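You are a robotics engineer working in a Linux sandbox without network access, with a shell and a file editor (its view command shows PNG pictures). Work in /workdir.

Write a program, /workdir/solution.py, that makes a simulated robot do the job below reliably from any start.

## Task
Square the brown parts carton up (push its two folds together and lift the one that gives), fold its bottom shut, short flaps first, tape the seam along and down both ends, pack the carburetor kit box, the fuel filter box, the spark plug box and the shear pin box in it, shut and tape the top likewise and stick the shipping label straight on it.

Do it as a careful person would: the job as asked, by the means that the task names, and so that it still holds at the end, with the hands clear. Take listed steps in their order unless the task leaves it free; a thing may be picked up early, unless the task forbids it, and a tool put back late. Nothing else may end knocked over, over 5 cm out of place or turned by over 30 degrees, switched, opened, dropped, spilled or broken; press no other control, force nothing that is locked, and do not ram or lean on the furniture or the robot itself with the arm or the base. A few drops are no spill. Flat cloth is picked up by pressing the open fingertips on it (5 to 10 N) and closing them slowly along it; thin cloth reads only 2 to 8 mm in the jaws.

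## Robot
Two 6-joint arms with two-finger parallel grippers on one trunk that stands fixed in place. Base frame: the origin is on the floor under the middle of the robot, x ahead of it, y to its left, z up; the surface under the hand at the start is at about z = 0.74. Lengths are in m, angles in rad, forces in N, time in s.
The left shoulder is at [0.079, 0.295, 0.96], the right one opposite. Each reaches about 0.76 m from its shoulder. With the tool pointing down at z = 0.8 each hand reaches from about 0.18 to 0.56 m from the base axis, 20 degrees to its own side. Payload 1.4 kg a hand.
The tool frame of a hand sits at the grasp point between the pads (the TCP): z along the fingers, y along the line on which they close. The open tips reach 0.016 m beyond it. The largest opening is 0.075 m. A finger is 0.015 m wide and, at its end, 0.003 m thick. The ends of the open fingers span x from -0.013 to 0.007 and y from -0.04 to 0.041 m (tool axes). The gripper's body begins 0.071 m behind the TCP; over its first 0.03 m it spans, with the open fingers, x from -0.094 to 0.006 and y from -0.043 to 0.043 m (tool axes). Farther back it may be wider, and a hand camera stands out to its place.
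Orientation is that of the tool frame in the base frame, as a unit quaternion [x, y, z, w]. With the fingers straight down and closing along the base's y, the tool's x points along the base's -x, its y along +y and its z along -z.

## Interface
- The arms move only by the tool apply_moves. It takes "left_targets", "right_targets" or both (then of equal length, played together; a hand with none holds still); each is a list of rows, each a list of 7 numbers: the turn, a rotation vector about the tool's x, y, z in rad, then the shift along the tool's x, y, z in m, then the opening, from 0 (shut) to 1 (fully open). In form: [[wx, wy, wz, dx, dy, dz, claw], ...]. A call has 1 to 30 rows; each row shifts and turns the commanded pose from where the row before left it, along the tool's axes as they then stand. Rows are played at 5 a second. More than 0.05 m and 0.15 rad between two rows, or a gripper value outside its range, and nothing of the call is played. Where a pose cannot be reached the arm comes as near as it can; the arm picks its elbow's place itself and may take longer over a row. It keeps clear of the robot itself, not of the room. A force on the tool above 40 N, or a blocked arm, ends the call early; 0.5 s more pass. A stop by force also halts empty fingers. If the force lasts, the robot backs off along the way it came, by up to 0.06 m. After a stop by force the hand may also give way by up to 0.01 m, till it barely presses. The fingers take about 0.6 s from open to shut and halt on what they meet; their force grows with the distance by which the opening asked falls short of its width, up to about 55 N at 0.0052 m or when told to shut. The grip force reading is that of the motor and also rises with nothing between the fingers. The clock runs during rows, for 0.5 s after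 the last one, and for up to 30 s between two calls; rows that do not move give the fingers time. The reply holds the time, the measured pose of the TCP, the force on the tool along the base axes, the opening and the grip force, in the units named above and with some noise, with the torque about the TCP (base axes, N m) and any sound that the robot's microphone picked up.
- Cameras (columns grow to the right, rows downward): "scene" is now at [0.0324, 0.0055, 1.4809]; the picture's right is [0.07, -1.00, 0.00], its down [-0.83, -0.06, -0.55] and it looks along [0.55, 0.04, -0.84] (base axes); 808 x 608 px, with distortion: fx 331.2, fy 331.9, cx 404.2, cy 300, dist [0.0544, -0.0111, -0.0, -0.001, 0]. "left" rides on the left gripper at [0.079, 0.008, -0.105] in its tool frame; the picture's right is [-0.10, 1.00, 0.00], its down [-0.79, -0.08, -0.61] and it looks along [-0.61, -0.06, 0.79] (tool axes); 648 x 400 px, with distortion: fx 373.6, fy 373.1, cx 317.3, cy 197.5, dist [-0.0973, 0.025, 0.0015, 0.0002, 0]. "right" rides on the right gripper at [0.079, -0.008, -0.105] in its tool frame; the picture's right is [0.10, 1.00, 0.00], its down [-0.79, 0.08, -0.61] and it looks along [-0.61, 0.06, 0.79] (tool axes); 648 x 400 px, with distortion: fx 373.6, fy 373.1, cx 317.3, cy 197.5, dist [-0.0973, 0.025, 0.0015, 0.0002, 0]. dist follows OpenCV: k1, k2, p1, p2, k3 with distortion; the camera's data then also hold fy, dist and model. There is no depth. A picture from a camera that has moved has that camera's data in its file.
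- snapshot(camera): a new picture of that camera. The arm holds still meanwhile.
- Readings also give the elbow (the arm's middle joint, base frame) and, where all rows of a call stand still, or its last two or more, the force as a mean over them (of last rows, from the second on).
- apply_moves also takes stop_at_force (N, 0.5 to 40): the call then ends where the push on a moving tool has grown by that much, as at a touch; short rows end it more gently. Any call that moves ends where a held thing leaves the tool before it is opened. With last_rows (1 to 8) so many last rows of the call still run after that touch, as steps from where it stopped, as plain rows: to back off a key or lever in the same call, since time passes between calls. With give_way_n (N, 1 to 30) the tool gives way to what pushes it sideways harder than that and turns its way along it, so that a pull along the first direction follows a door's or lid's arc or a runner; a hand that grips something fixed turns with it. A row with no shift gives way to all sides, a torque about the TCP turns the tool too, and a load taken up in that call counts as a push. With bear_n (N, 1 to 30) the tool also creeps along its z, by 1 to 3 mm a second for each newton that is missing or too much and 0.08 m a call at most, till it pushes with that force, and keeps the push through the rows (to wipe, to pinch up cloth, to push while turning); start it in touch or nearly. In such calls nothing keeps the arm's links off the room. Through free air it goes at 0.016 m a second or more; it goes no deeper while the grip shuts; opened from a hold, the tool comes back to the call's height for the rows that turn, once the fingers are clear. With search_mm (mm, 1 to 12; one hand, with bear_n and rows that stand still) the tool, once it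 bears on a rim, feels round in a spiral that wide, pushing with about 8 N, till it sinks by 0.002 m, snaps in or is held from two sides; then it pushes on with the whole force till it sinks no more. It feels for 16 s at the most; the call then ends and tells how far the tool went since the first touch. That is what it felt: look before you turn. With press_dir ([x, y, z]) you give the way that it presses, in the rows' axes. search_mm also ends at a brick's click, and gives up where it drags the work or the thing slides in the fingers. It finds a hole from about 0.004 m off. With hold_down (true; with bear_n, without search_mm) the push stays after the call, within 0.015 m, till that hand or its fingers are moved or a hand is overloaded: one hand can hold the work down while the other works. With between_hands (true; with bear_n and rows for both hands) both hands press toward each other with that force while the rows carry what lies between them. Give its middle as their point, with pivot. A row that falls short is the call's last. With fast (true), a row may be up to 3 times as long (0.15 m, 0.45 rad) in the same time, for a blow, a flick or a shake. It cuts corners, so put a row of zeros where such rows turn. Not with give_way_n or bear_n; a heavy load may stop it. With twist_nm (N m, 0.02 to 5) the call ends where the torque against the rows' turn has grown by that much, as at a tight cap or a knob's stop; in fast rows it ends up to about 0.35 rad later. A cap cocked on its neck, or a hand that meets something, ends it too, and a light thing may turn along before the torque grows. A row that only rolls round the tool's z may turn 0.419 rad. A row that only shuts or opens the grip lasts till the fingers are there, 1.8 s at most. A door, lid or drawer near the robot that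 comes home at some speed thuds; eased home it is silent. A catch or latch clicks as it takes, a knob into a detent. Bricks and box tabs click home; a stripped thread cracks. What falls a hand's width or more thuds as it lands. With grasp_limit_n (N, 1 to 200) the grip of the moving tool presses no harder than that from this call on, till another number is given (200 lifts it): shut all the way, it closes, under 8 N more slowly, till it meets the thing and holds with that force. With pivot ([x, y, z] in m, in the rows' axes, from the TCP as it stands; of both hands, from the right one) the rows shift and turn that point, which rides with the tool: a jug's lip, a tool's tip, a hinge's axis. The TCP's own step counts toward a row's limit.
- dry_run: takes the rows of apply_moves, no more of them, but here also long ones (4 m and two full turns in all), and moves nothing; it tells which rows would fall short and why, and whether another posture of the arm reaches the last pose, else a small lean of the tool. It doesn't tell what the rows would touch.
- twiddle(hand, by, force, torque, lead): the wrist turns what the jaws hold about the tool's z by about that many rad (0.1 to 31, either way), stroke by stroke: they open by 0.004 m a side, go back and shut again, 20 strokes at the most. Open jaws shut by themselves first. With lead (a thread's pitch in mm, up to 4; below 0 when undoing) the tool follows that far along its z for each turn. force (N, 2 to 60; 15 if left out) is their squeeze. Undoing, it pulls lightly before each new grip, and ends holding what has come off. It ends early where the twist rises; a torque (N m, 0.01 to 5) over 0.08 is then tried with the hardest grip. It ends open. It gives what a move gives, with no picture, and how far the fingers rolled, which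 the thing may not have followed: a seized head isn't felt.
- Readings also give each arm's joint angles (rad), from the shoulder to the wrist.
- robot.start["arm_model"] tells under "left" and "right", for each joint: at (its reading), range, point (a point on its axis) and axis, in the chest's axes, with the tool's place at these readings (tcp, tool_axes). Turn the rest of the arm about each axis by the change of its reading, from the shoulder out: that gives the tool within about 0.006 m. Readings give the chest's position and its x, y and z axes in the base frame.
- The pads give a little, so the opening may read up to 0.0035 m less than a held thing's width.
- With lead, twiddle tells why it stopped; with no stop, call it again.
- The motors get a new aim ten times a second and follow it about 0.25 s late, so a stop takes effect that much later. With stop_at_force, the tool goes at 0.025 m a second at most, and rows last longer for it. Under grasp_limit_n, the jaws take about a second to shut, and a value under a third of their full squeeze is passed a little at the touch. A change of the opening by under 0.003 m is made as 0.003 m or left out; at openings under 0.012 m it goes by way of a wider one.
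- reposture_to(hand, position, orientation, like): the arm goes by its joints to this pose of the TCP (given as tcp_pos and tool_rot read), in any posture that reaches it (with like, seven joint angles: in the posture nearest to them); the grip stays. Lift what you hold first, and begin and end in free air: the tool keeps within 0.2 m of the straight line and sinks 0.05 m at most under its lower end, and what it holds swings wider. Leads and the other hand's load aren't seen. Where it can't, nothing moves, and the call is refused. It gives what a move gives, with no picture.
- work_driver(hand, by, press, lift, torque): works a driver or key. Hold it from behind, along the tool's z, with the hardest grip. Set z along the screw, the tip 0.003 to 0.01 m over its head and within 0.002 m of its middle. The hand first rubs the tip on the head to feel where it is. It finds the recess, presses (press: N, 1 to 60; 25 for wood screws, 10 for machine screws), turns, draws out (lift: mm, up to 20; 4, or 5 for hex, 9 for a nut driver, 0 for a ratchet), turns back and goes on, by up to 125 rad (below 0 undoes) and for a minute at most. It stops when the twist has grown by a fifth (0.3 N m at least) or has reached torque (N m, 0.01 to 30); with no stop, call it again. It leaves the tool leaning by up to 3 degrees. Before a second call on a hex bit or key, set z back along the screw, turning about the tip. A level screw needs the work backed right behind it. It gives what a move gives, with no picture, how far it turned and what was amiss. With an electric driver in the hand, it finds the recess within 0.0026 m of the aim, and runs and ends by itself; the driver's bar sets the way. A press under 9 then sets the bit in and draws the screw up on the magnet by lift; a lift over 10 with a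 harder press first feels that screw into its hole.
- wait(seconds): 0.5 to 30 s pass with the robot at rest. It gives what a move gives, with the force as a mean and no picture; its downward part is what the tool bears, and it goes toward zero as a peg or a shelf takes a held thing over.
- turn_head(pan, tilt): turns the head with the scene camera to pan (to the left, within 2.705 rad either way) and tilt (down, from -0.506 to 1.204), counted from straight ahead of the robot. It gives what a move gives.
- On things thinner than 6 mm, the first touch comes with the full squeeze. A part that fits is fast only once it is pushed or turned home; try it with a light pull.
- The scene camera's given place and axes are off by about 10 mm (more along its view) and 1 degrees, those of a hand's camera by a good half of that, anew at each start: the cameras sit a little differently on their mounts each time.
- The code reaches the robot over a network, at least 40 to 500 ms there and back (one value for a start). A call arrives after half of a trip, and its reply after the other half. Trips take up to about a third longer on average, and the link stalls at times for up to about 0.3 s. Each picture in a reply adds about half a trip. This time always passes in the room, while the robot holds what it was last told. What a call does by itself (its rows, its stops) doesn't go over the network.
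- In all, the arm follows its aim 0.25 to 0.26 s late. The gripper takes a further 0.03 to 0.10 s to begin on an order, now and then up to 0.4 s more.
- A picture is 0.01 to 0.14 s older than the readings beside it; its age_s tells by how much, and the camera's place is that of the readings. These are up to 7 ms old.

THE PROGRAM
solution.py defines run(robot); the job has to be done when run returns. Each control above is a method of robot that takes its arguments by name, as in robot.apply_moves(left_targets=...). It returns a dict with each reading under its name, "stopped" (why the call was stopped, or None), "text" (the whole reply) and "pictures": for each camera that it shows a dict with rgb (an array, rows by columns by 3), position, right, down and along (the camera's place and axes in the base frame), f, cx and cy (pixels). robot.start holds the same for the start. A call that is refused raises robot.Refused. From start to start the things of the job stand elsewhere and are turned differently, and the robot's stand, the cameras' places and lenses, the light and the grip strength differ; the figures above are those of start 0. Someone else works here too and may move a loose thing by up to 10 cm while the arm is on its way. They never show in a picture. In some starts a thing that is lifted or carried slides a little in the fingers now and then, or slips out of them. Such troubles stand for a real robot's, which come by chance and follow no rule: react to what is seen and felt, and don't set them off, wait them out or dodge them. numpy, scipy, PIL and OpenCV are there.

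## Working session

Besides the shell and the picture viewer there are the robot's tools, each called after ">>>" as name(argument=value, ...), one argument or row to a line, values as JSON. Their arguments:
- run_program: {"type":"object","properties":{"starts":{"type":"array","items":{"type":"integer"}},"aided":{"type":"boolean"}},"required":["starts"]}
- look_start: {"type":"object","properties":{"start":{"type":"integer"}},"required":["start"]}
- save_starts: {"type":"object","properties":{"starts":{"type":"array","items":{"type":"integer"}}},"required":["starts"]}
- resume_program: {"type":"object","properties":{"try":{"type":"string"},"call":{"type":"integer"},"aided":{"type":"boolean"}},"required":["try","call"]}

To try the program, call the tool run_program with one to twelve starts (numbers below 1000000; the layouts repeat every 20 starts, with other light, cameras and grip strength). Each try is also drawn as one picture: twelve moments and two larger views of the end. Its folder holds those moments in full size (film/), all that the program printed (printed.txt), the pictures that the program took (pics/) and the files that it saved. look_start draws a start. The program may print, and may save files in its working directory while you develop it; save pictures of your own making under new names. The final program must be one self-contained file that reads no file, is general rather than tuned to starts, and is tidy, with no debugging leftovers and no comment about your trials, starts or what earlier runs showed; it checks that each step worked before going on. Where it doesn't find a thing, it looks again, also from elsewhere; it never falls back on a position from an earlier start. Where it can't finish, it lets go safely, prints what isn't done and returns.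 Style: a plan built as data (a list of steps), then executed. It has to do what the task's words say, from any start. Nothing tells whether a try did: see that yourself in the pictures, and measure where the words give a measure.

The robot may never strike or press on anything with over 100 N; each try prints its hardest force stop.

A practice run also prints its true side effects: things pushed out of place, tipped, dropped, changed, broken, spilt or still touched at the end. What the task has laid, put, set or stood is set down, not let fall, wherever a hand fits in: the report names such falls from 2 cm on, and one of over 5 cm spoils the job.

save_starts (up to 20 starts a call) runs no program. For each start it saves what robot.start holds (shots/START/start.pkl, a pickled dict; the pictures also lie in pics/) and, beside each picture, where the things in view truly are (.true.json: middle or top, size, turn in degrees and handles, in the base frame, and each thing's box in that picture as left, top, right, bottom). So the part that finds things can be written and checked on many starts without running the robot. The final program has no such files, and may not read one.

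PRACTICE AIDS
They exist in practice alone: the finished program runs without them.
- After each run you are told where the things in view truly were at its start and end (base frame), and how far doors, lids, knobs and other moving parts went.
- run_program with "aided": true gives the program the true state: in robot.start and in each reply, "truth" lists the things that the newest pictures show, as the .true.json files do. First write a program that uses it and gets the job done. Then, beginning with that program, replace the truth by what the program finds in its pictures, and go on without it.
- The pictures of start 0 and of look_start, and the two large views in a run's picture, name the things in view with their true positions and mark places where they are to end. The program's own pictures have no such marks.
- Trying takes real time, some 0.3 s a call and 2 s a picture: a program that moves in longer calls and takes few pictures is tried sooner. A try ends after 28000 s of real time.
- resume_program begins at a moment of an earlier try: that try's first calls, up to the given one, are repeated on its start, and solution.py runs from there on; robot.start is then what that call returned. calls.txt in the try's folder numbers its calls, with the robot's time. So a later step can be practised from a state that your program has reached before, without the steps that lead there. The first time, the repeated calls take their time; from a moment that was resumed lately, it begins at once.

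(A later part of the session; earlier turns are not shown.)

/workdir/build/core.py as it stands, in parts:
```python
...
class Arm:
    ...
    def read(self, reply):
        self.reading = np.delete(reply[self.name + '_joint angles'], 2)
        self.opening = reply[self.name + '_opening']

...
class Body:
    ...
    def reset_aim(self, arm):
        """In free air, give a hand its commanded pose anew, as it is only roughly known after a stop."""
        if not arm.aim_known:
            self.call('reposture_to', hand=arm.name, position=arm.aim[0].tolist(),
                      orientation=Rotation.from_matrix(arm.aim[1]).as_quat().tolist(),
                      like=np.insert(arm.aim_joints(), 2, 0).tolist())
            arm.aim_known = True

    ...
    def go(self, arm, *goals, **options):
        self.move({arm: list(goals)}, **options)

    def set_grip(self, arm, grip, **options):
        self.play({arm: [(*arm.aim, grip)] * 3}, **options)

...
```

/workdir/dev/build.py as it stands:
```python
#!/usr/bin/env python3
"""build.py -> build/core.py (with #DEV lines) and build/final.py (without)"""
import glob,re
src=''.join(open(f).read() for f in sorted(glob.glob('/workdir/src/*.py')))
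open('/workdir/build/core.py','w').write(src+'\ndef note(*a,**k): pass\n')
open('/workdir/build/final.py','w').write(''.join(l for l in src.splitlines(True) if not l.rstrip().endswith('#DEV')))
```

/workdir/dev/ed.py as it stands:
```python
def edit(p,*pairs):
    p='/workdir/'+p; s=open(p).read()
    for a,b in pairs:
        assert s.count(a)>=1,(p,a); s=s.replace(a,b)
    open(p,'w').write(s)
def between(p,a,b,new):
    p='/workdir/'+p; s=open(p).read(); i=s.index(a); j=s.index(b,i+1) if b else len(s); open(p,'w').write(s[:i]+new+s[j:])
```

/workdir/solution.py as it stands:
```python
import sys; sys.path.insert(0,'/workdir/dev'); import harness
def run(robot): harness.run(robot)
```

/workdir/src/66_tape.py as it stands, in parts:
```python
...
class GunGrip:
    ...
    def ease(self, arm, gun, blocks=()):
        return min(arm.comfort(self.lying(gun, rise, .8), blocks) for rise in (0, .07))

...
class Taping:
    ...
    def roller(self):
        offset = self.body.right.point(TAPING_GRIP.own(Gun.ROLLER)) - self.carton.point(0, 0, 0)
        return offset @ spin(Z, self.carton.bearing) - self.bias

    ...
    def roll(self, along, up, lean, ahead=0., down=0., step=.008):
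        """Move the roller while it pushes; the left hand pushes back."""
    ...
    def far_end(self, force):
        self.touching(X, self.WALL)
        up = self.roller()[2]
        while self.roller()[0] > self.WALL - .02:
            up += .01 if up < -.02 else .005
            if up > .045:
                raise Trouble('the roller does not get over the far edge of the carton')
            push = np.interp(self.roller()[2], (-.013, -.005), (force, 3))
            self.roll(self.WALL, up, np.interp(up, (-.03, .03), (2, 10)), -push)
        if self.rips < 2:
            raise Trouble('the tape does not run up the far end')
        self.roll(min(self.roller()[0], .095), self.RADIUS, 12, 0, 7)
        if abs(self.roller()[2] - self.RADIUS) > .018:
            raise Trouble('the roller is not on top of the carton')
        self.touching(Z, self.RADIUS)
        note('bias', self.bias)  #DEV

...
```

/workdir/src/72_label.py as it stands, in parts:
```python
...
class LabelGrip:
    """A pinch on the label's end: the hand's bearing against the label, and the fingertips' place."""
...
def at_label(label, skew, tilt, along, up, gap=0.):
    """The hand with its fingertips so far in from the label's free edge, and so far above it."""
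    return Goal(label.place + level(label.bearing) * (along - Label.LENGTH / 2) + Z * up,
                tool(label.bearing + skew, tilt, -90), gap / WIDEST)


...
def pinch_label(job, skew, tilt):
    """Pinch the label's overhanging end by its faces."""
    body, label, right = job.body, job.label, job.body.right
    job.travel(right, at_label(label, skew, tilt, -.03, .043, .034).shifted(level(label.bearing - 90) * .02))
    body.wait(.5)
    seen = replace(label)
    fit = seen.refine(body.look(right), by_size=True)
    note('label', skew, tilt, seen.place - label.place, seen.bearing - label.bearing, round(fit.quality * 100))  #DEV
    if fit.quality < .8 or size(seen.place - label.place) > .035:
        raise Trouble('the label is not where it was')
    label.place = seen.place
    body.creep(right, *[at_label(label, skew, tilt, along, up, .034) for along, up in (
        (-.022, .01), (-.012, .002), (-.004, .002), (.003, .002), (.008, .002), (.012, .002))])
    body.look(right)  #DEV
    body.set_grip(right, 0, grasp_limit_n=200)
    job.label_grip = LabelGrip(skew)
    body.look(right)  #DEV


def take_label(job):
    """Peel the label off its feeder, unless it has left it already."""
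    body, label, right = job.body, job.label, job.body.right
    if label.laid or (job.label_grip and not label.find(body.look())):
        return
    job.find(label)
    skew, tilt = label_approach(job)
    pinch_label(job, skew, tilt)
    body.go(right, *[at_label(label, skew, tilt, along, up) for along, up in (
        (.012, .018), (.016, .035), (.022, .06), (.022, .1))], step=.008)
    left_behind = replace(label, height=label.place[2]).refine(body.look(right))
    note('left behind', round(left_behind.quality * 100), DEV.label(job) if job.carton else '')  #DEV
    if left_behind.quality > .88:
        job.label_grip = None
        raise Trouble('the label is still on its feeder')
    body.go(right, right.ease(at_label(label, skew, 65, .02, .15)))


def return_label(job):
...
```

```bash
cd /workdir; awk '/^== 31/{c++} c==1' runs/097_start10/log.txt | cut -c1-200 | head -48; ls runs/097_start10/*.pkl | tail -22 | tr '\n' ' '; echo; grep -c "left the tool" runs/09[0-7]_*/log.txt | grep -v ":0"; grep -h "heard:.*thud" runs/09[0-7]_*/log.txt | wc -l
```

```text
== 31 take the label (call 771, t 1347)
#772 look scene | C[433,113,795]y10t90
    find shipping label ([556,-381,815] 9.8 98 100)
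#773 R 476,-417,862 e1,-1,4 o34   | C[449,38,795]y10t90 bbf90 btf90
#774 wait   | C[449,38,795]y10t90 bbf90 btf90
#775 look right | C[449,38,795]y10t90 bbf90 btf90
    label 0 32 [8,-5,-7] 79m 100
#776 R 486,-399,820 e0,0,2 o34   | C[449,38,795]y10t90 bbf90 btf90 ltf90 lw88
    miss [0,0,-2]
#777 R 493,-398,808 e-3,0,0 o34   | C[449,38,795]y10t90 bbf90 btf90 ltf90 lw88
    GAP r gun-3
    miss [4,0,1]
#778 R 506,-398,811 e0,-1,2 o34   | C[449,38,795]y10t90 bbf90 btf90 ltf90
    GAP r gun-0
    miss [-2,1,-2]
#779 R 511,-396,811 e-1,-1,2 o34   | C[449,38,795]y10t90 bbf90 btf90 ltf90 rtf90
    GAP r gun2
    miss [0,0,-1]
#780 R 516,-395,809 e-1,-1,1 o34   | C[449,38,795]y10t90 bbf90 btf90 ltf90 rtf90
    GAP r gun5
    miss [0,1,1]
#781 R 520,-393,810 e-1,0,1 o34   | C[449,38,795]y10t90 bbf90 btf90 ltf90 rtf90
    GAP r gun7
    miss [0,-1,-1]
#782 look right | C[449,38,795]y10t90 bbf90 btf90 ltf90 rtf90
#783 R 538,-393,834 e15,-1,24 o0 stopped in row 3 (right hand): the force on the tool passed its limit at 40 N (the reading  | C[449,38,795]y10t90 bbf90 btf90 rtf90
  print: Trying to take the label: a move ended early (stopped in row 3 (right hand): the force on the tool passed its limit at 4
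TROUBLE 31 Trouble('a move ended early (stopped in row 3 (right hand): the force on the tool passed its limit at 40 N (the readings are from after the stop); the commanded pose is now the measured one
  @ play:603 < set_grip:638 < pinch_label:2396 < take_label:2408 < carry_out:2586
#784 look scene | C[449,38,795]y10t90 bbf90 btf90 rtf90
#785 L 270,493,1109 e5,-2,0 o75   | C[449,38,795]y10t90 bbf90 btf90 rtf90
#786 R 533,-394,903 e-3,0,-8 o0   | C[449,38,795]y10t90 bbf90 btf90
#787 reposture_to   | C[449,38,795]y10t90 bbf90 btf90
#788 L 265,497,1031 e5,-3,1 o75   | C[449,38,795]y10t90 bbf90 btf90
#789 R 262,-500,1026 e2,0,-4 o75   | C[433,113,795]y10t90
#790 wait   | C[433,113,795]y10t90
runs/097_start10/v775_right.pkl runs/097_start10/v782_right.pkl runs/097_start10/v784_scene.pkl runs/097_start10/v791_scene.pkl runs/097_start10/v793_scene.pkl runs/097_start10/v795_scene.pkl runs/097_start10/v798_scene.pkl runs/097_start10/v802_scene.pkl runs/097_start10/v805_scene.pkl runs/097_start10/v811_scene.pkl runs/097_start10/v813_scene.pkl runs/097_start10/v815_scene.pkl runs/097_start10/v818_scene.pkl runs/097_start10/v822_scene.pkl runs/097_start10/v825_scene.pkl runs/097_start10/v831_scene.pkl runs/097_start10/v833_scene.pkl runs/097_start10/v835_scene.pkl runs/097_start10/v838_scene.pkl runs/097_start10/v842_scene.pkl runs/097_start10/v845_scene.pkl runs/097_start10/v850_scene.pkl 
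runs/094_start16/log.txt:9
runs/096_start10/log.txt:2
runs/096_start11/log.txt:3
runs/096_start4/log.txt:3
runs/096_start5/log.txt:5
runs/096_start8/log.txt:6
runs/096_start9/log.txt:5
runs/097_start10/log.txt:3
runs/097_start15/log.txt:3
2
```

```bash
cd /workdir; python3 dev/views.py 3 0.66 - runs/097_start10/v775_right.pkl runs/097_start10/v782_right.pkl runs/097_start10/v784_scene.pkl $(ls runs/097_start19/v*_right.pkl | tail -6 | head -3); grep -h "left the tool" runs/09[4-7]_*/log.txt | grep "^#" | cut -c1-60 | head -0; for f in runs/09[4-7]_*/log.txt; do awk -v f=$f '/^== /{s=$0} /^#.*left the tool/{print f, s, substr($0,1,70)}' $f; done | cut -c6-170; for s in 4 8 3 12 19 10; do awk '/^== 31/{c++} c==1' runs/097_start$s/log.txt | grep -A16 "  label " | grep "label \|o[0-9] \|o34" | sed -n '1p;7,8p' | cut -c1-60 | tr '\n' ' '; echo; done
```

```text
094_start16/log.txt == 8 turn the tape gun round (call 256, t 440) #263 R 243,-460,793 e-1,1,-3 o0 stopped in row 5 (right hand): the hel
094_start16/log.txt == 17 pack the carburetor kit box (call 448, t 808) #463 L 420,354,809 e-2,-2,-2 o42 stopped in row 6 (left hand): the hel
094_start16/log.txt == 20 pack the shear pin box (call 563, t 984) #579 L 247,389,799 e-2,-1,-3 o25 stopped in row 5 (left hand): the hel
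096_start10/log.txt == 11 lay the gun down and check the bottom tape (call 351, t 596) #352 R 363,-373,832 e9,6,23 o0 stopped in row 29 (right hand): the hel
096_start11/log.txt == 19 pack the spark plug box (call 509, t 831) #524 L 330,309,800 e-2,-3,-3 o32 stopped in row 6 (left hand): the hel
096_start4/log.txt == 28 take the label (call 704, t 1114) #717 R 636,-239,830 e-8,-2,-71 o0 stopped in row 8 (right hand): the h
096_start5/log.txt == 1 move the boxes out of the way (call 63, t 99) #79 L 481,452,792 e1,2,2 o11 stopped in row 3 (left hand): the held th
096_start5/log.txt == 1 move the boxes out of the way (call 63, t 99) #81 R 268,-502,1031 e0,-1,-80 o75 stopped in row 1 (left hand): the he
096_start8/log.txt == 19 pack the spark plug box (call 638, t 1006) #653 L 410,242,795 e-4,2,-8 o33 stopped in row 6 (left hand): the held
096_start8/log.txt == 26 put the tape gun back (call 861, t 1341) #869 R 364,-415,801 e4,26,-6 o0 stopped in row 9 (right hand): the hel
096_start9/log.txt == 1 move the boxes out of the way (call 63, t 116) #101 L 358,281,854 e-32,-150,51 o23 stopped in row 6 (left hand): the 
096_start9/log.txt == 9 take the tape gun for the bottom (call 304, t 523) #328 R 414,-452,800 e-5,5,-7 o0 stopped in row 6 (right hand): the hel
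097_start10/log.txt == 29 put the tape gun back (call 723, t 1262) #732 R 253,-425,797 e3,-2,0 o0 stopped in row 5 (right hand): the held
097_start15/log.txt == 10 tape the bottom (call 339, t 526) #351 L 349,-27,934 e36,-44,52 o33 R 583,-112,1084 e23,-4,16 o0 stopped
    label 0 50 [15,-2,-11] -332m 99 
    label 0 50 [5,-3,-7] -336m 99 #712 R 549,-293,811 e-2,-1,5 o34   | C[452,33,795]y10t90 bbf #714 R 561,-291,824 e7,0,17 o0   | C[452,33,795]y10t90 bbf90 
    label 0 50 [8,-1,-8] -271m 99 #798 R 469,-205,809 e-5,-3,-3 o34   | C[444,98,795]y10t90 bb #800 R 478,-203,825 e3,-1,11 o0   | C[444,98,795]y10t90 bbf9 
    label -10 32 [10,-8,-6] -268m 100 #762 R 347,-353,810 e-3,-2,-3 o34   | C[446,41,795]y10t90 bb #764 R 347,-352,813 e-4,-1,0 o2   | C[446,41,795]y10t90 bbf9 
    label 0 32 [11,-4,-8] -509m 100 #760 R 548,-339,811 e2,0,4 o34   | C[449,38,795]y9t90 bbf90  
    label 0 32 [8,-5,-7] 79m 100 #781 R 520,-393,810 e-1,0,1 o34   | C[449,38,795]y10t90 bbf9 
```

View /workdir/pics/a.png

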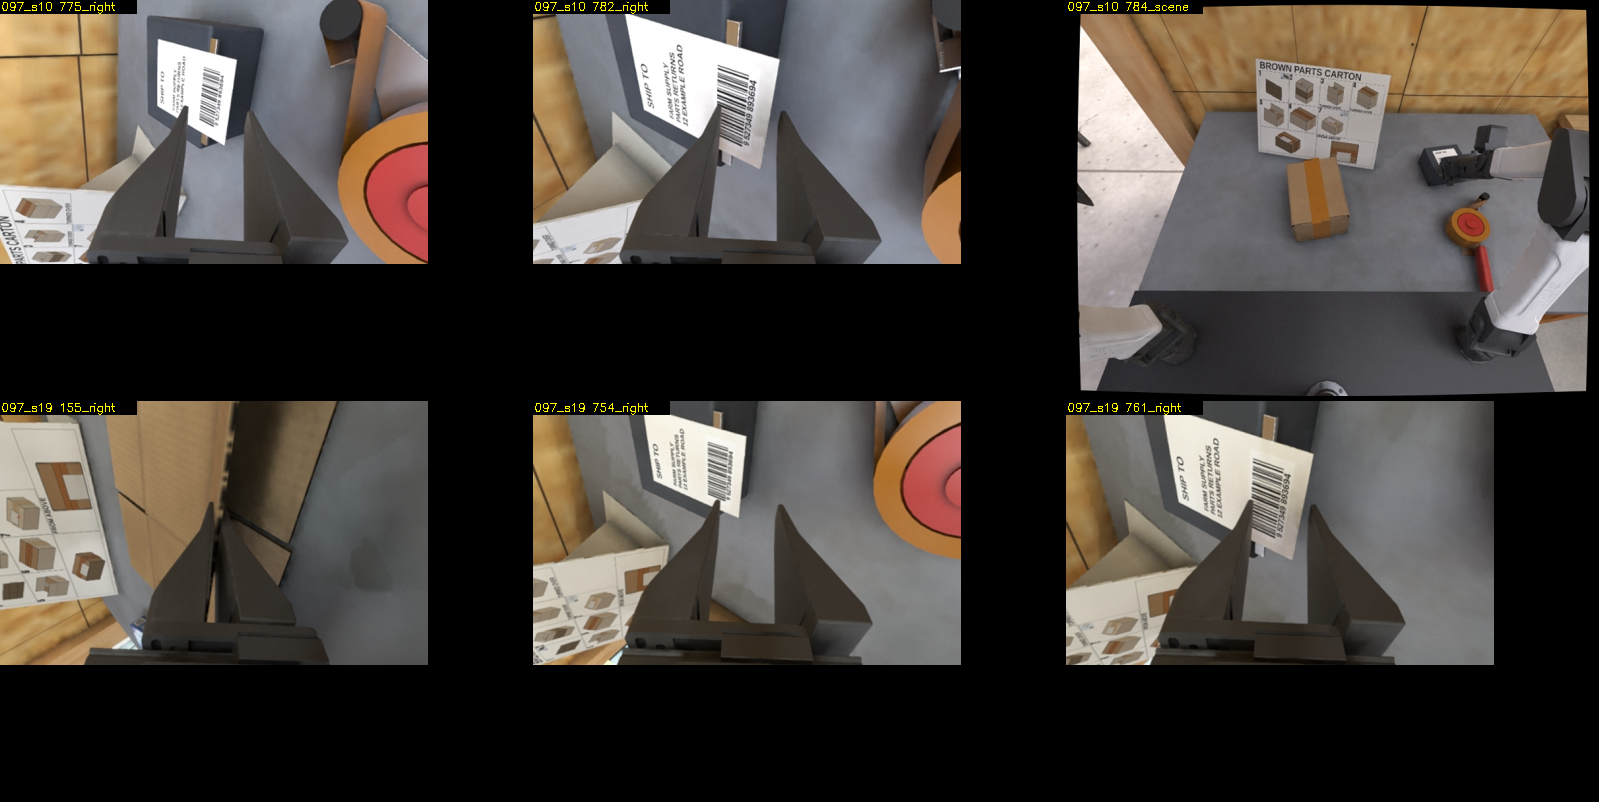

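```bash
cd /workdir; cat > dev/jump.py <<'EOF'
import sys,glob,re
for r in sys.argv[1].split(','):
  for f in sorted(glob.glob(f'/workdir/runs/{r}_*/log.txt')):
    L=open(f).read().split('\n'); seq=[]; h=''
    for l in L:
        if l.startswith('#'): h=('r'*l.count('rip')+'S'*l.count('snap'))
        m=re.match(r'\s+roller \[(.*?)\] \[(.*?)\]',l)
        if l.startswith('    straddle'): seq=[]
        if m: seq.append((eval(m.group(1)),eval(m.group(2)),h))
        if l.startswith('    bias'):
            k=next(i for i,s in enumerate(seq) if s[2])
            print(f.split('/')[-2][:3],f.split('/')[-2][9:].ljust(2),' '.join(f"{s[1][2]}{s[2]}" if s[1][0]>112 else f"({s[1][0]},{s[1][2]}){s[2]}" for s in seq[k:]),'| read',seq[-3][0][2], 'dz',seq[-3][1][2]-seq[-3][0][2])
EOF
python3 dev/jump.py 095,096,097
```

```text
095 0  -40r -34r -31 -17r -8 8r (98,14) (85,14)r | read 8 dz 0
095 0  -37r -35 -23 -16r -10 -2 (108,12)r (92,12) (84,12)r | read 11 dz 1
095 17 -43r -37r -33 -26 -16r -7 3 11 (95,14) (88,14)r | read 16 dz -5
095 17 -44r -37r -32 -23 -14r -10 -4 8 (99,12) (88,12)r | read 14 dz -6
095 3  -39r -33r -28 -18 -7r -3 (91,14) (77,14)r | read -4 dz 1
095 3  -37r -34 -24 -17r -9 5r (79,12) (76,12) | read 3 dz 2
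095 9  -43r -38r -34 -27 -16r -10 -4 (112,12) (97,14) (87,14)r | read 14 dz -2
095 9  -43r -37r -32 -25 -15r -9 -4 7 (105,12) (92,12)r | read 11 dz -4
096 1  -41r -35r -31 -19 -10r 0 (92,14)r (78,14)r | read -1 dz 1
096 1  -35r -34 -23 -15r -9 5r (108,12) (90,12) (80,12)r | read 8 dz 4
096 10 -46r -40 -38 -21r -15r -7 -1 10 (92,14) (81,14)r | read 16 dz -6
096 11 -41r -36r -34 -14r -12 -4 (94,14) (83,13)r | read -5 dz 1
096 11 -39r -32 -29 -18r -11 -6 7r 10 (99,12) (88,12) | read 8 dz 2
096 13 -48r -43 -40 -30r -21 -15r -7 0 9 (104,14) (91,14)r | read 16 dz -7
096 13 -46r -40 -33r -25 -19r -11 -6 5 (104,13)r (92,12) | read 10 dz -5
096 14 -40r -34r -31 -23 -13r -7 7 (108,13) (88,14) (82,14)r | read 13 dz 0
096 14 -37r -34 -26 -17r -10 -5 (112,10)r (100,13) (89,12) | read 8 dz 2
096 15 -36r -30 -28 -14r -6 (63,15)r (46,14)r | read -10 dz 4
096 15 -32r -31 -21 -12r -5 (90,12)r (68,12)r | read -10 dz 5
096 18 -41r -36r -31 -15r -10 -5 (90,14)r (77,14) | read -7 dz 2
096 18 -40r -38r -28 -20r -13 -5 7r (107,11) (97,13) (86,12) | read 11 dz 0
096 2  -40r -34r -30 -19 -9r 0 (87,14)r (79,14)r | read 0 dz 0
096 2  -46r -44 -31r -18r -14 -9 1 9 (95,13) (87,13)r | read 14 dz -5
096 4  -40r -33r -29 -17r -10 9r (76,14) (76,14) | read 7 dz 2
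096 4  -40r -36r -28 -19r -12 -4 8r (97,12) (85,12)r | read 9 dz -1
096 5  -41r -36r -33 -22 -17r -7 1 (109,13) (88,15) (79,14)r | read 13 dz 0
096 5  -44r -41 -33r -26 -18r -12 -1 9 (97,12) (86,13)r | read 14 dz -5
096 8  -46r -40 -37r -31 -20 -13r -4 2 11 (97,14) (86,14)r | read 16 dz -5
096 8  -45r -40 -38r -27 -17 -12 -5 3 (109,14) (92,15) | read 7 dz -4
096 8  -44r -36r -34 -27 -16r -9 -2 (111,12) (93,14) (86,14)r | read 16 dz -4
096 8  -47r -41 -33r -25 -18r -12 -7 4 (109,10) (94,12) (84,12)r | read 18 dz -8
096 9  -44r -38r -34 -26 -16r -11 -5 5 (112,12) (89,14) (82,14)r | read 15 dz -3
096 9  -43r -40 -29r -24 -17r -12 -5 6 (100,12)r (87,12) | read 11 dz -5
097 10 -46r -40 -37r -21 -16r -8 -2 11r (92,14) (83,14)r | read 16 dz -5
097 10 -44r -42 -30r -24 -16r -10 -4 6 10 (96,13) (90,14)r | read 14 dz -4
097 12 -44r -40 -38 -23r -16r -11 -3 8 (101,14) (89,13)r | read 13 dz -5
097 12 -39rr -34 -29 -19 -12r -8 (112,8)r (111,10) (100,12) (95,12) | read 11 dz -1
097 15 -34r -28 -26 -14r -5 (48,14)r (30,14)rS | read -11 dz 6
097 19 -42r -36r -33 -16r -13 -1 (82,14)r (77,14)r | read -2 dz 1
097 19 -40r -36r -28 -19r -11 -5 6 8 (96,12) (88,12)r | read 8 dz 0
097 3  -38r -33r -28 -18 -7r 9r (70,15)r (69,14)r | read 6 dz 3
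097 3  -36r -30 -27 -16r -7 (109,11)r (71,12) (72,12)r | read 9 dz 2
097 4  -42r -38r -33 -18 -10r -6 (112,11) (96,14)r (83,15)r | read 12 dz -1
097 4  -39r -35 -27 -20 -10r -5 7 (110,11) (94,12) (84,12)r | read 10 dz 1
097 8  -45r -38 -37r -27 -20 -12r -3 8 (107,14) (94,14)r | read 15 dz -7
097 8  -43r -35r -34 -23 -17r -10 -4 8 (103,12) (92,12)r | read 12 dz -4
```

```bash
cd /workdir; dev/py <<'EOF'
from ed import *
edit('src/72_label.py',
("""    body.set_grip(right, 0, grasp_limit_n=200)
    job.label_grip = LabelGrip(skew)
""","""    job.label_grip = LabelGrip(skew)
    try:
        body.set_grip(right, 0, grasp_limit_n=200)
    except Trouble:
        if right.opening > .004:        # else the label has only jerked the hand as it turned into the fingers' plane
            raise
"""),
("(.012, .018), (.016, .035), (.022, .06), (.022, .1))], step=.008)", "(.017, .02), (.018, .035), (.022, .06), (.022, .1))], step=.008)"),
("""    body.go(right, right.ease(at_label(label, skew, 65, .02, .15)))
""","""    body.go(right, right.ease(at_label(label, skew, 65, .02, .15)))
    body.reset_aim(right)
"""))
edit('src/66_tape.py',
("""        self.roll(min(self.roller()[0], .095), self.RADIUS, 12, 0, 7)
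""","""        if self.roller()[0] < .07:      # it has sprung so far that the tape would get a gap
            self.roll(.09, self.RADIUS + .01, 10)
        self.roll(min(self.roller()[0], .095), self.RADIUS, 12, 0, 7)
"""))
EOF
python3 dev/build.py; awk '/^== 29/{c++} c==1' runs/097_start12/log.txt | cut -c1-150 | head -24; grep -h "shifted" runs/09[567]*/log.txt | tr '\n' ' ' | sed 's/ *shifted//g'
```

```text
== 29 put the tape gun back (call 708, t 1208)
#709 look scene | C[443,33,795]y-27t90
    find tape gun ([423,-501,769] -132.0 82 100)
#710 R 421,-499,823 e-3,2,6 o60   | C[411,-37,795]y-27t90 bbf90 btf90 rbf90 rtf90
#711 look scene | C[411,-37,795]y-27t90 bbf90 btf90 rbf90 rtf90
    confirm tape gun 2
#712 R 424,-502,786 e1,0,8 o60   | C[411,-37,795]y-27t90 bbf90 btf90 rbf90 rtf90
#713 R 437,-505,776 e12,-4,27 o60   | C[411,-37,795]y-27t90 bbf90 btf90 rbf90 rtf90
#714 R 444,-507,778 e18,-7,29 o0   | C[411,-37,795]y-27t90 bbf90 btf90 rbf90 rtf90
  print: Trying to put the tape gun back: the handle of the tape gun is not between the fingers.
TROUBLE 29 Trouble('the handle of the tape gun is not between the fingers')
  @ grip_gun:1795 < return_gun:1848 < carry_out:2586
#715 look scene | C[411,-37,795]y-27t90 bbf90 btf90 rbf90 rtf90
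#716 L 268,508,1111 e2,3,0 o75   | C[411,-37,795]y-27t90 bbf90 btf90 rbf90 rtf90
#717 R 443,-505,851 e-1,3,-8 o0   | C[411,-37,795]y-27t90 btf90 rtf90
#718 L 260,501,1029 e0,1,0 o75   | C[411,-37,795]y-27t90 btf90 rtf90
#719 R 261,-503,1031 e1,-3,1 o75   | C[443,33,795]y-27t90
#720 wait   | C[443,33,795]y-27t90
 [-1,3,0] -122m [-1,1,0] -424m [1,3,0] -212m [-1,1,0] -153m [0,3,0] 378m [1,1,0] -180m [-1,0,0] -122m [-1,3,0] 27m [-1,0,0] 606m [1,1,0] -432m [3,2,0] -719m [1,1,0] -649m [2,2,0] -597m [-1,0,0] 16m [1,-7,0] 229m [0,0,0] -28m [-2,3,0] 258m [0,0,0] 154m [-1,0,0] -283m [-1,0,0] 82m [0,0,0] -401m [-1,0,0] -217m [1,3,0] 701m [-2,0,0] 158m [-1,2,0] 339m [-2,0,0] 49m [2,1,0] -1.0 [10,-1,0] 159m [12,-2,0] 570m [-2,1,0] -140m [-1,2,0] 135m [-1,0,0] -195m [0,1,0] -68m [-1,0,0] -153m [4,-2,0] -680m [-3,2,0] -676m [-2,1,0] -73m [-1,0,0] -895m [-4,1,0] -663m [-1,4,0] -121m [1,1,0] -733m [0,2,0] -441m [-1,0,0] -57m [1,-1,0] -885m [0,1,0] 94m 
```

```bash
cd /workdir; cat src/70_pack.py; cat src/64_flaps.py
```

```text
# ---------------------------------------------------------------------------------------------
# The boxes
# ---------------------------------------------------------------------------------------------

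@dataclass
class BoxGrip:
    """A grip across a box: the fingertips' distance from its middle, the hand's tilt and its depth."""
    along: float
    tilt: float
    depth: float = .013

    def tip(self, box):
        return vec(self.along, 0, box.measures[2] / 2 - self.depth)

    def goal(self, box, middle, axes, grip=0):
        return Goal(middle + axes @ self.tip(box), axes @ tool(0, self.tilt), grip)

    def lying(self, box, rise=0., grip=0):
        return self.goal(box, box.block().middle + Z * rise, spin(Z, box.bearing), grip)

    def backed(self, box, distance):
        """The open hand on its way in along its own axis, which keeps the box in its camera's view."""
        goal = self.lying(box, 0, 1)
        return goal.shifted(-goal.turn[:, 2] * distance)

    def load(self, box):
        length, width, height = box.measures
        balls = np.concatenate([ball_row(vec(height - length, side, 0) / 2, vec(length - height, side, 0) / 2,
                                         height / 2, 4) for side in (height - width, width - height)])
        return Load(np.c_[(balls[:, :3] - self.tip(box)) @ tool(0, self.tilt) + TIP, balls[:, 3]])


@dataclass
class Slot:
    """A box's place on the carton's floor: its middle along the seam, and its inner side across."""
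    along: float
    across: float
    hold: BoxGrip
    lean: float


# The hand only fits into the middle of the carton, so it holds each box by an end, and leans.
SLOTS = [Slot(-.046, .010, BoxGrip(.038, 3), 14), Slot(-.050, -.014, BoxGrip(.030, 3), -11),
         Slot(.048, -.010, BoxGrip(-.034, 12), -14), Slot(.050, .013, BoxGrip(-.025, 16), 12)]


ANY_GRIPS = [BoxGrip(along, tilt, .018) for along in (0, -.025, .025) for tilt in (0, 10, 20, 30, 40, 45, 50)]


def work_area(job):
    """The part of the table on which the carton is handled. It gives way to the label's feeder."""
    areas = [upright(vec(.4, aside), 0, .42, .47, .01) for aside in np.arange(0, .081, .01)]
    return max(areas, key=lambda area: min(-.025, area.floor_gap(job.label.feeder())))


def grip_ease(job, box, hold, lying):
    blocks = [block.grown(-.009) if block.half.min() > .01 else block for block in job.blocks(box)]
    goals = hold.lying(lying, 0, 1), hold.lying(lying, .04, 1), hold.backed(lying, .04)
    return min(.25, *(job.body.left.comfort(goal, blocks) for goal in goals))


def best_grip(job, box, holds):
    """The easiest of these grips on a box as it lies: its ease, the grip and the box's bearing."""
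    turns = [replace(box, bearing=nearest(box.bearing + flip, 0)) for flip in (0, 180)]
    return max(((grip_ease(job, box, hold, turned), hold, turned.bearing) for hold in holds for turned in turns),
               key=lambda each: each[0] - .001 * each[1].tilt - abs(each[1].along) - 1e-4 * abs(each[2]))


def see_box(body, box, find, trust):
    """Correct a box's place by the left hand's camera, which is less sure along the box than across it."""
    body.wait(.5)
    seen, lengthwise = replace(box), level(box.bearing)
    fit = find(seen, body.look(body.left))
    shift, turn = seen.place - box.place, nearest(seen.bearing - box.bearing, 0, 180)
    note('box', shift, float(turn), fit and (round(fit.cover * 100), round(fit.seen * 100)), DEV.box_error(seen))  #DEV
    if not fit or size(shift) > .027 or abs(turn) > 15:
        raise Trouble(f'the {box.name} is not where it was')
    box.place = box.place + shift - lengthwise * (shift @ lengthwise) * (1 - trust)
    box.bearing += turn * trust


def check_grip(arm, box):
    if abs(arm.opening - box.measures[1] + .001) > .005:
        raise Trouble(f'the {box.name} is not between the fingers')


def grip_box(job, box, hold, bearing):
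    """Look at a box from close by, take it and lift it off the table."""
    body, left = job.body, job.body.left
    box.bearing = bearing
    trust = np.interp(hold.tilt, (15, 45), (1, .2))     # the more the hand tilts, the more level its camera looks
    views = [replace(hold, along=along).backed(box, .075) for along in (-.015, 0, hold.along)]
    job.travel(left, max(views, key=lambda goal: min(.2, left.comfort(goal))))
    see_box(body, box, Box.find, trust)
    body.go(left, left.ease(hold.backed(box, .055)), hold.backed(box, .035), step=.015)
    see_box(body, box, Box.refine, trust / 2)
    trim = body.creep(left, *[hold.backed(box, distance) for distance in (.032, .024, .014, .006, 0)])
    body.set_grip(left, 0, grasp_limit_n=15)
    check_grip(left, box)
    left.load, left.put_back = hold.load(box), partial(put_box, job, box, hold, replace(box))
    body.go(left, hold.lying(box, .015).shifted(trim), left.ease(hold.lying(box, .05)), step=.012)


def put_box(job, box, hold, spot):
    """Set the held box down on the table."""
    body, left = job.body, job.body.left
    job.travel(left, hold.lying(spot, .05), box)
    trim = body.creep(left, *[hold.lying(spot, rise) for rise in (.025, .012, .004, -.003)])
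    body.release(left, 1)
    box.place, box.bearing = spot.place, spot.bearing
    body.go(left, hold.lying(box, .03, 1).shifted(trim), left.ease(hold.lying(box, .08, 1)), step=.015)
    job.park(left)


def free_spot(job, box, hold):
    """A spot out of the way, from which a box is easy to pack."""
    blocks, area, packing = job.blocks(box), work_area(job), SLOTS[job.boxes.index(box)].hold
    spots = [replace(box, place=vec(x, y, TABLE), bearing=bearing) for x in np.arange(.3, .54, .03)
             for y in np.arange(.27, .52, .03) for bearing in (-30, 0, 30)]

    def merit(spot):
        room = min(.045 + spot.block().floor_gap(area), *(spot.block().floor_gap(block) for block in blocks))
        if room < .02 or job.table.inset(spot.block().corners()) < .02:
            return -1
        return min(4 * room, grip_ease(job, box, hold, spot), grip_ease(job, box, packing, spot)) - .1 * size(
            spot.place - box.place)

    best = max(spots, key=merit)
    if merit(best) < 0:
        raise Trouble(f'there is no room for the {box.name}')
    return best


def move_box(job, box):
    job.find(box)
    _, hold, bearing = best_grip(job, box, ANY_GRIPS)
    spot = free_spot(job, box, hold)
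    note('move', box.name, _, hold.along, hold.tilt, spot.place, spot.bearing)  #DEV
    grip_box(job, box, hold, bearing)
    check_grip(job.body.left, box)
    put_box(job, box, hold, spot)
    job.find(box)


def clear_work_area(job):
    """Move the boxes to the left of the work area, where the carton neither meets nor hides them."""
    edge = work_area(job).corners()[:, 1].max()
    for box in sorted(job.boxes, key=lambda box: -box.place[1]):
        if box.block().corners()[:, 1].min() < edge:
            move_box(job, box)


def spread_near_flap(job):
    """Bend the near flap outward, out of the way of the hand's camera. The right hand holds the far one."""
    body, carton = job.body, keep_in_place(job)
    left, right = body.arms
    fold = Fold(left, carton.point(-.107, 0, -.008), -carton.along, {0: (carton.bearing, 20, 0)}, 1, .048)
    pinch = Goal(carton.point(.107, 0, .035), tool(carton.bearing + 90, 35), .8)
    job.travel(left, fold.beside(-.035, .11, 0))
    job.travel(right, pinch.shifted(Z * .08))
    body.move({left: [fold.beside(-.035, .045, 0)], right: [pinch]}, step=.015)
    body.set_grip(right, 0, grasp_limit_n=200)
    right.put_back = partial(body.release, right, pinch.grip)
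    if not .0012 < right.opening < .009:
        raise Trouble('the far flap is not between the fingers')
    body.go(left, fold.goal(-5, 2 * fold.inward), step=.012)
    turn_flaps(body, [fold], 60, right.here(push=-3 * Z))
    body.wait(4)
    body.look()  #DEV
    body.move({left: [fold.goal(30), fold.beside(0, .06, 0), fold.beside(0, .11, 0)], right: [right.here()]}, step=.02)
    right.put_back()
    body.go(right, pinch.shifted(Z * .08), step=.02)
    job.park()
    if job.see_carton([-35, 0, 0, 0]).flaps[0] > -25:
        raise Trouble('the near flap does not stay out of the way')


def pack(job, number):
    """Set a box down in its slot in the carton."""
    body, left, box, slot = job.body, job.body.left, job.boxes[number], SLOTS[number]
    carton = keep_in_place(job)
    job.find(box)
    if best_grip(job, box, [slot.hold])[0] < .14:
        move_box(job, box)
    _, hold, bearing = best_grip(job, box, [slot.hold])
    grip_box(job, box, hold, bearing)
    _, width, height = box.measures
    side = math.copysign(1, slot.across)

    def held(rise, grip=0):
        free = np.clip((rise - .045) / .05, 0, 1)
        axes = spin(Z, carton.bearing) @ spin(X, slot.lean * (1 - free))
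        edge = carton.point(slot.along * (1 - .2 * free), slot.across * (1 - free) - side * width / 2 * free, 0)
        middle = at_height(edge, TABLE + 2 * Carton.BOARD + rise) + axes @ vec(0, side * width, height) / 2
        return left.ease(hold.goal(box, middle, axes, grip), .1)

    job.travel(left, held(.24), box)
    check_grip(left, box)
    body.go(left, *[held(rise) for rise in (.19, .16, .13, .1)], step=.02)
    trim = body.creep(left, *[held(rise) for rise in (.075, .055, .04, .025, .01, -.002)])
    body.look(left)  #DEV
    note('down', left.point() - held(0).place, DEV.box_in_hand(left, box))  #DEV
    loose = (width + .008) / WIDEST
    body.release(left, loose)
    box.packed = True
    body.go(left, held(.02, loose).shifted(trim), *[held(rise, loose) for rise in (.045, .07, .1, .13)], step=.015)
    body.look(left)  #DEV
    body.go(left, *[held(rise, loose) for rise in (.16, .19, .23)])
    job.park(left)
    job.see_carton()
    note('packed', DEV.packed(job))  #DEV


# ---------------------------------------------------------------------------------------------
# Folding the flaps
# ---------------------------------------------------------------------------------------------

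@dataclass
class Fold:
    """A fingertip that turns a flap about its crease."""
    arm: Arm
    crease: np.ndarray
    inward: np.ndarray
    turns: dict             # the hand's bearing, tilt and roll at some angles of the flap
    grip: float
    radius: float = .055
    force: float = 4
    outward: float = 0
    at: np.ndarray = field(default_factory=TIP.copy)

    def ray(self, angle):
        return Z * cos(angle) + self.inward * sin(angle)

    def felt(self):
        """The fingertip's angle about the crease, and its distance from it."""
        offset = self.arm.point(self.at) - self.crease
        return nearest(atan(offset @ self.inward, offset[2]), 60), math.hypot(offset @ self.inward, offset[2])

    def goal(self, angle, push=NOTHING):
        return Goal(self.crease + self.radius * self.ray(angle), tool_along(angle, self.turns), self.grip, push, self.at)

    def beside(self, inward, up, angle):
        return Goal(self.crease + self.inward * inward + Z * up, tool_along(angle, self.turns), self.grip, at=self.at)


def turn_flaps(body, folds, goal, steady=None, wiggle=NOTHING, enough=180, lead=14, most=10, tries=16):
    """Turn flaps in step, each with no more force than it needs, and tell if they got to their goals.

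    With one flap alone, the other hand stays at the goal `steady` and takes up the level force.
    Beyond the angle `enough`, or somewhat before it under a hard push, a flap that meets something
    counts as there.
    """
    goal, before, trim = np.full(len(folds), goal, float), None, NOTHING
    for _ in range(tries):
        angles, radii = np.array([fold.felt() for fold in folds]).T
        note('felt', angles, radii, [(fold.force, round(fold.outward * 10)) for fold in folds], trim)  #DEV
        stuck = np.zeros(len(folds), bool) if before is None else (
            (angles - before[0] < .3 * (before[1] - before[0])) & (before[1] - before[0] > 5))
        home = angles > enough - 6 * np.array([max(0, fold.force - 5) for fold in folds])
        goal = np.where(stuck & home, angles, goal)
        if (angles > goal - 3).all():
            return True
        stuck &= ~home
        targets = np.minimum(np.minimum(angles, angles.min() + lead) + lead, goal + 2)
        sways = (1, -.7, 0) if stuck.any() and angles.max() > 50 else (0,)
        goals = {}
        for k, fold in enumerate(folds):
            fold.force = min(most, fold.force + stuck[k])
            fold.outward = float(np.clip(fold.outward + 100 * (fold.radius - radii[k]), -2.5, 2.5))
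            between = (angles[k] + targets[k]) / 2
            push = fold.force * fold.ray(between + 90) + fold.outward * fold.ray(between)
            goals[fold.arm] = [fold.goal(targets[k], push + wiggle * sway * fold.arm.side) for sway in sways]
        if steady:
            other = body.other(fold.arm)
            trim = (trim + 120 * at_height(steady.place - other.point(steady.at), 0)).clip(-4, 4)
            goals[other] = [replace(steady, push=steady.push + trim - at_height(push, 0))]
        before = angles, targets
        body.move(goals, step=.012)
    return False


def short_folds(body, carton):
    bearing = carton.bearing
    return (Fold(body.left, carton.point(-.109, 0, -.008), carton.along,
                 {-45: (bearing, 42, 0), 0: (bearing, 24, 0), 25: (bearing, 25, 0), 60: (bearing, 35, 0),
                  100: (bearing, 42, 0), 145: (bearing, 30, 0)}, 1, .052),
            Fold(body.right, carton.point(.109, 0, -.008), -carton.along,
                 {-45: (77, 52, 30), 0: (89, 52, 30), 45: (89, 48, 35), 90: (109, 41, 24), 145: (97, 28, 6)}, 0))


def spread_long_flaps(job):
    """Bend the long flaps a little outward; leaning in, they stand in the way of the short ones."""
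    body, carton = job.body, job.see_carton()
    folds = [Fold(arm, carton.point(-.02, arm.side * .077, -.004), arm.side * carton.across, {0: turn}, 0, .06, 3)
             for arm, turn in zip(body.arms, ((-94, 25, -42), (carton.bearing + 110, 25, 110)))]
    ways = {fold.arm: [fold.beside(-.03, .11, 0), fold.beside(-.035, .055, 0), fold.goal(-12)] for fold in folds}
    approach(job, ways)
    turn_flaps(body, folds, 25, lead=10, most=6, tries=6)
    body.wait(2)
    body.look()  #DEV
    body.move({arm: way[::-1] for arm, way in ways.items()}, step=.02)
    job.park()


def crease_far_flap(body, near, far):
    """Make the far flap as soft as the spread near one; else the carton slides when both are pushed."""
    backing = near.beside(0, .004, -20)
    body.move({near.arm: [backing], far.arm: [far.goal(0, 2 * far.inward)]}, step=.012)
    turn_flaps(body, [far], 55, backing, most=7, tries=8)
    body.move({near.arm: [backing, near.beside(-.02, .02, -20), near.goal(-20)], far.arm: [far.goal(0)]}, step=.012)
    far.force, far.outward = near.force, near.outward


def fold_short_flaps(job, bends):
    """Bend the near and the far flap well past shut, so that they spring back to about level."""
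    body, carton = job.body, keep_in_place(job) if job.carton.quarters else job.see_carton()
    if carton.flaps[2:].max() > 35:
        return
    folds = short_folds(body, carton)
    edges = [(fold, Carton.FLAP * sin(angle), Carton.FLAP * cos(angle) - .02, angle)
             for fold, angle in zip(folds, np.minimum(carton.flaps, 0))]
    for fold, inward, _, _ in edges:
        job.travel(fold.arm, fold.beside(inward - .04, .11, -45))
    body.move({fold.arm: [fold.beside(inward - .035, up, angle)] for fold, inward, up, angle in edges})
    body.look()  #DEV
    body.move({fold.arm: [replace(fold.beside(inward - .005, up, angle), push=2 * fold.inward)]
               for fold, inward, up, angle in edges}, step=.012)
    if carton.quarters:
        crease_far_flap(body, *folds)
    if not turn_flaps(body, folds, 45, most=7, tries=9):
        body.move({fold.arm: [fold.beside(-.03, .055, 0), fold.beside(-.04, .11, -45)] for fold in folds}, step=.02)
        job.park()
        spread_long_flaps(job)
        raise Trouble('the short flaps catch on the long ones')
    body.look()  #DEV
    for fold in folds:
        fold.force = 5
    turn_flaps(body, folds, bends, wiggle=carton.across * 3, enough=min(bends) - 12)
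    body.wait(5)
    body.look()  #DEV
    body.move({fold.arm: [fold.beside(.045, .01, 90), fold.beside(.035, .05, 60), fold.beside(.015, .11, 60)]
               for fold in folds}, step=.02)
    job.park()
    if job.see_carton([90, 90, *carton.flaps[2:]]).flaps[1] < 55:
        raise Trouble('the far flap is not creased')


def long_folds(body, carton):
    along = -.07 if carton.quarters else -.02
    return (Fold(body.left, carton.point(along, .079, -.004), -carton.across,
                 {0: (-94, 52, -7), 90: (-94, 44, -42)}, 0, .058, 6, 1),
            Fold(body.right, carton.point(along, -.079, -.004), carton.across,
                 {angle: (carton.bearing + 90, tilt, 90) for angle, tilt in ((0, 55), (45, 46), (90, 40))}, 0, .054, 5))


def way_in(fold, flap):
    """A fingertip's way to the outside of a long flap that stands at this angle."""
    splay = min(flap, 0)
    return [fold.beside(.07 * sin(splay) - .035, .12, 0), fold.beside(.05 * sin(splay) - .03, .047, 0), fold.goal(splay)]


def approach(job, ways):
    """Bring the hands in together along {arm: [over, near, there]}."""
    for arm, way in ways.items():
        job.travel(arm, way[0])
    for k, step in ((1, .03), (2, .012)):
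        job.body.move({arm: [way[k]] for arm, way in ways.items()}, step=step)


def steadying(carton, left):
    """The left hand's way in to where it backs up the carton while the right long flap is folded.

    On the packed carton it stands astride the left flap, so that its inner finger holds down the
    near flap, which the boxes keep from being bent far enough to lie level by itself.
    """
    if carton.quarters:
        astride = Goal(carton.point(-.075, .075, -.012), tool(carton.bearing, 45), .6)
        return [astride.shifted(Z * .12), astride, astride.shifted(carton.across * -.018)]
    return [left.beside(-.035, .12, 0), left.beside(-.025, .032, 0), left.beside(0, .032, 0)]


def fold_long_flaps(job):
    """Press the long flaps shut, one after the other, until they are creased."""
    body, carton = job.body, job.see_carton()
    folds = left, right = long_folds(body, carton)
    over, near, steady = way = steadying(carton, left)
    approach(job, {left.arm: way, right.arm: way_in(right, carton.flaps[3])})
    if not turn_flaps(body, [right], 35, steady, most=9, tries=9):
        raise Trouble('the long flap catches on the short ones')
    turn_flaps(body, [right], 87, steady)
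    body.look()  #DEV
    body.move({left.arm: [near], right.arm: [right.goal(90, -8 * Z)]}, step=.012)
    pin, way = Goal(right.arm.point(), tool(carton.bearing + 90, 25, 90), 0, -9 * Z), way_in(left, carton.flaps[2])
    body.go(left.arm, *([over, *way[:2]] if carton.quarters else way[1:2]))
    body.move({left.arm: way[2:], right.arm: [pin]}, step=.012)
    body.look()  #DEV
    turn_flaps(body, [left], 87, pin)
    body.move({left.arm: [left.goal(90, -8 * Z)], right.arm: [pin]}, step=.012)
    body.wait(10)
    body.look()  #DEV
    body.move({fold.arm: [fold.goal(60), fold.goal(30), fold.beside(.01, .11, 30)] for fold in folds}, step=.02)
    job.park()
    if job.see_carton([90, 90, 53, 53]).flaps[2:].min() < 30:
        raise Trouble('a long flap is not creased')
```

>>> look_start(
  start=6,
)

```text
t: 0.0
left_tcp_pos: [0.2924, 0.4148, 0.9523]
left_tool_rot: [-0.003, 1.0, 0.005, -0.002]
left_force: [0.8, -0.1, 0.1]
left_ft_torque: [0.01, 0.03, -0.04]
left_opening: 0.0751
left_grasp_force: 0.0
left_joint angles: [-0.389, 0.108, 0.0, 1.822, 1.21, 1.581, -0.384]
left_elbow: [0.105, 0.3179, 1.222]
right_tcp_pos: [0.3261, -0.2218, 0.9561]
right_tool_rot: [0.001, 1.0, 0.004, 0.002]
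right_force: [0.0, -0.4, -0.3]
right_ft_torque: [0.01, -0.02, -0.01]
right_opening: 0.0751
right_grasp_force: 0.1
right_joint angles: [0.243, 0.182, 0.0, 1.723, 1.234, 1.564, 0.244]
right_elbow: [0.1251, -0.2839, 1.22]
chest position: [0.0, -0.0001, 0.96]
chest axes: [[1.0, 0.0, 0.0], [0.0, 1.0, 0.0], [0.0, 0.0, 1.0]]
head pan, tilt: [-0.286, 1.201]
pictures: runs/098_start6/pics/000_scene.png, runs/098_start6/pics/000_right.png, runs/098_start6/pics/000_left.png
```

View /workdir/runs/098_start6/pics/000_scene.png

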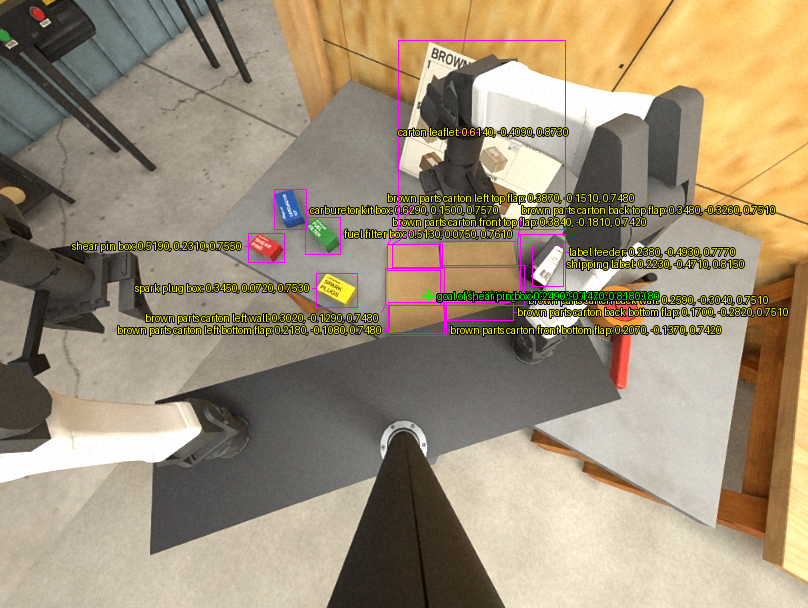

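```bash
cd /workdir; grep -v "^#" runs/097_start6/log.txt | head -30 | cut -c1-160; ls runs/097_start6/*scene.pkl | head -12 | tr '\n' ' '; cp build/final.py solution.py
```

```text
== 0 look round (call 0, t 0)
    find tape gun None
    find flat carton ([264,-242,740] -13.5 99 78)
    find shipping label ([210,-479,815] -57.9 99 95)
    find carburetor kit box ([621,130,740] 5.8 96 100)
    find fuel filter box ([508,57,740] 26.2 86 100)
    find spark plug box ([342,57,740] 45.1 95 100)
    find shear pin box ([516,211,740] 43.0 91 100)
    find tape gun None
    find tape gun None
    find tape gun ([-31,-530,769] -36.6 90 63)
    table [107,-88,740] -46.0
== 1 move the boxes out of the way (call 72, t 118)
    find shear pin box ([516,211,740] 43.3 91 100)
  print: Trying to move the boxes out of the way: there is no room for the shear pin box.
TROUBLE 1 Trouble('there is no room for the shear pin box')
  @ free_spot:2251 < move_box:2258 < clear_work_area:2271 < carry_out:2586
== 1 move the boxes out of the way (call 79, t 125)
    find shear pin box ([516,211,740] 42.9 91 100)
  print: Trying to move the boxes out of the way: there is no room for the shear pin box.
TROUBLE 1 Trouble('there is no room for the shear pin box')
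  @ free_spot:2251 < move_box:2258 < clear_work_area:2271 < carry_out:2586
== 1 move the boxes out of the way (call 86, t 133)
    find shear pin box ([516,211,740] 43.3 91 100)
  print: Trying to move the boxes out of the way: there is no room for the shear pin box.
TROUBLE 1 Trouble('there is no room for the shear pin box')
  @ free_spot:2251 < move_box:2258 < clear_work_area:2271 < carry_out:2586
== 1 move the boxes out of the way (call 93, t 141)
    find shear pin box ([516,211,740] 42.9 92 100)
  print: Trying to move the boxes out of the way: there is no room for the shear pin box.
runs/097_start6/v004_scene.pkl runs/097_start6/v006_scene.pkl runs/097_start6/v008_scene.pkl runs/097_start6/v010_scene.pkl runs/097_start6/v061_scene.pkl runs/097_start6/v063_scene.pkl runs/097_start6/v065_scene.pkl runs/097_start6/v068_scene.pkl runs/097_start6/v071_scene.pkl runs/097_start6/v073_scene.pkl runs/097_start6/v074_scene.pkl runs/097_start6/v080_scene.pkl 
```

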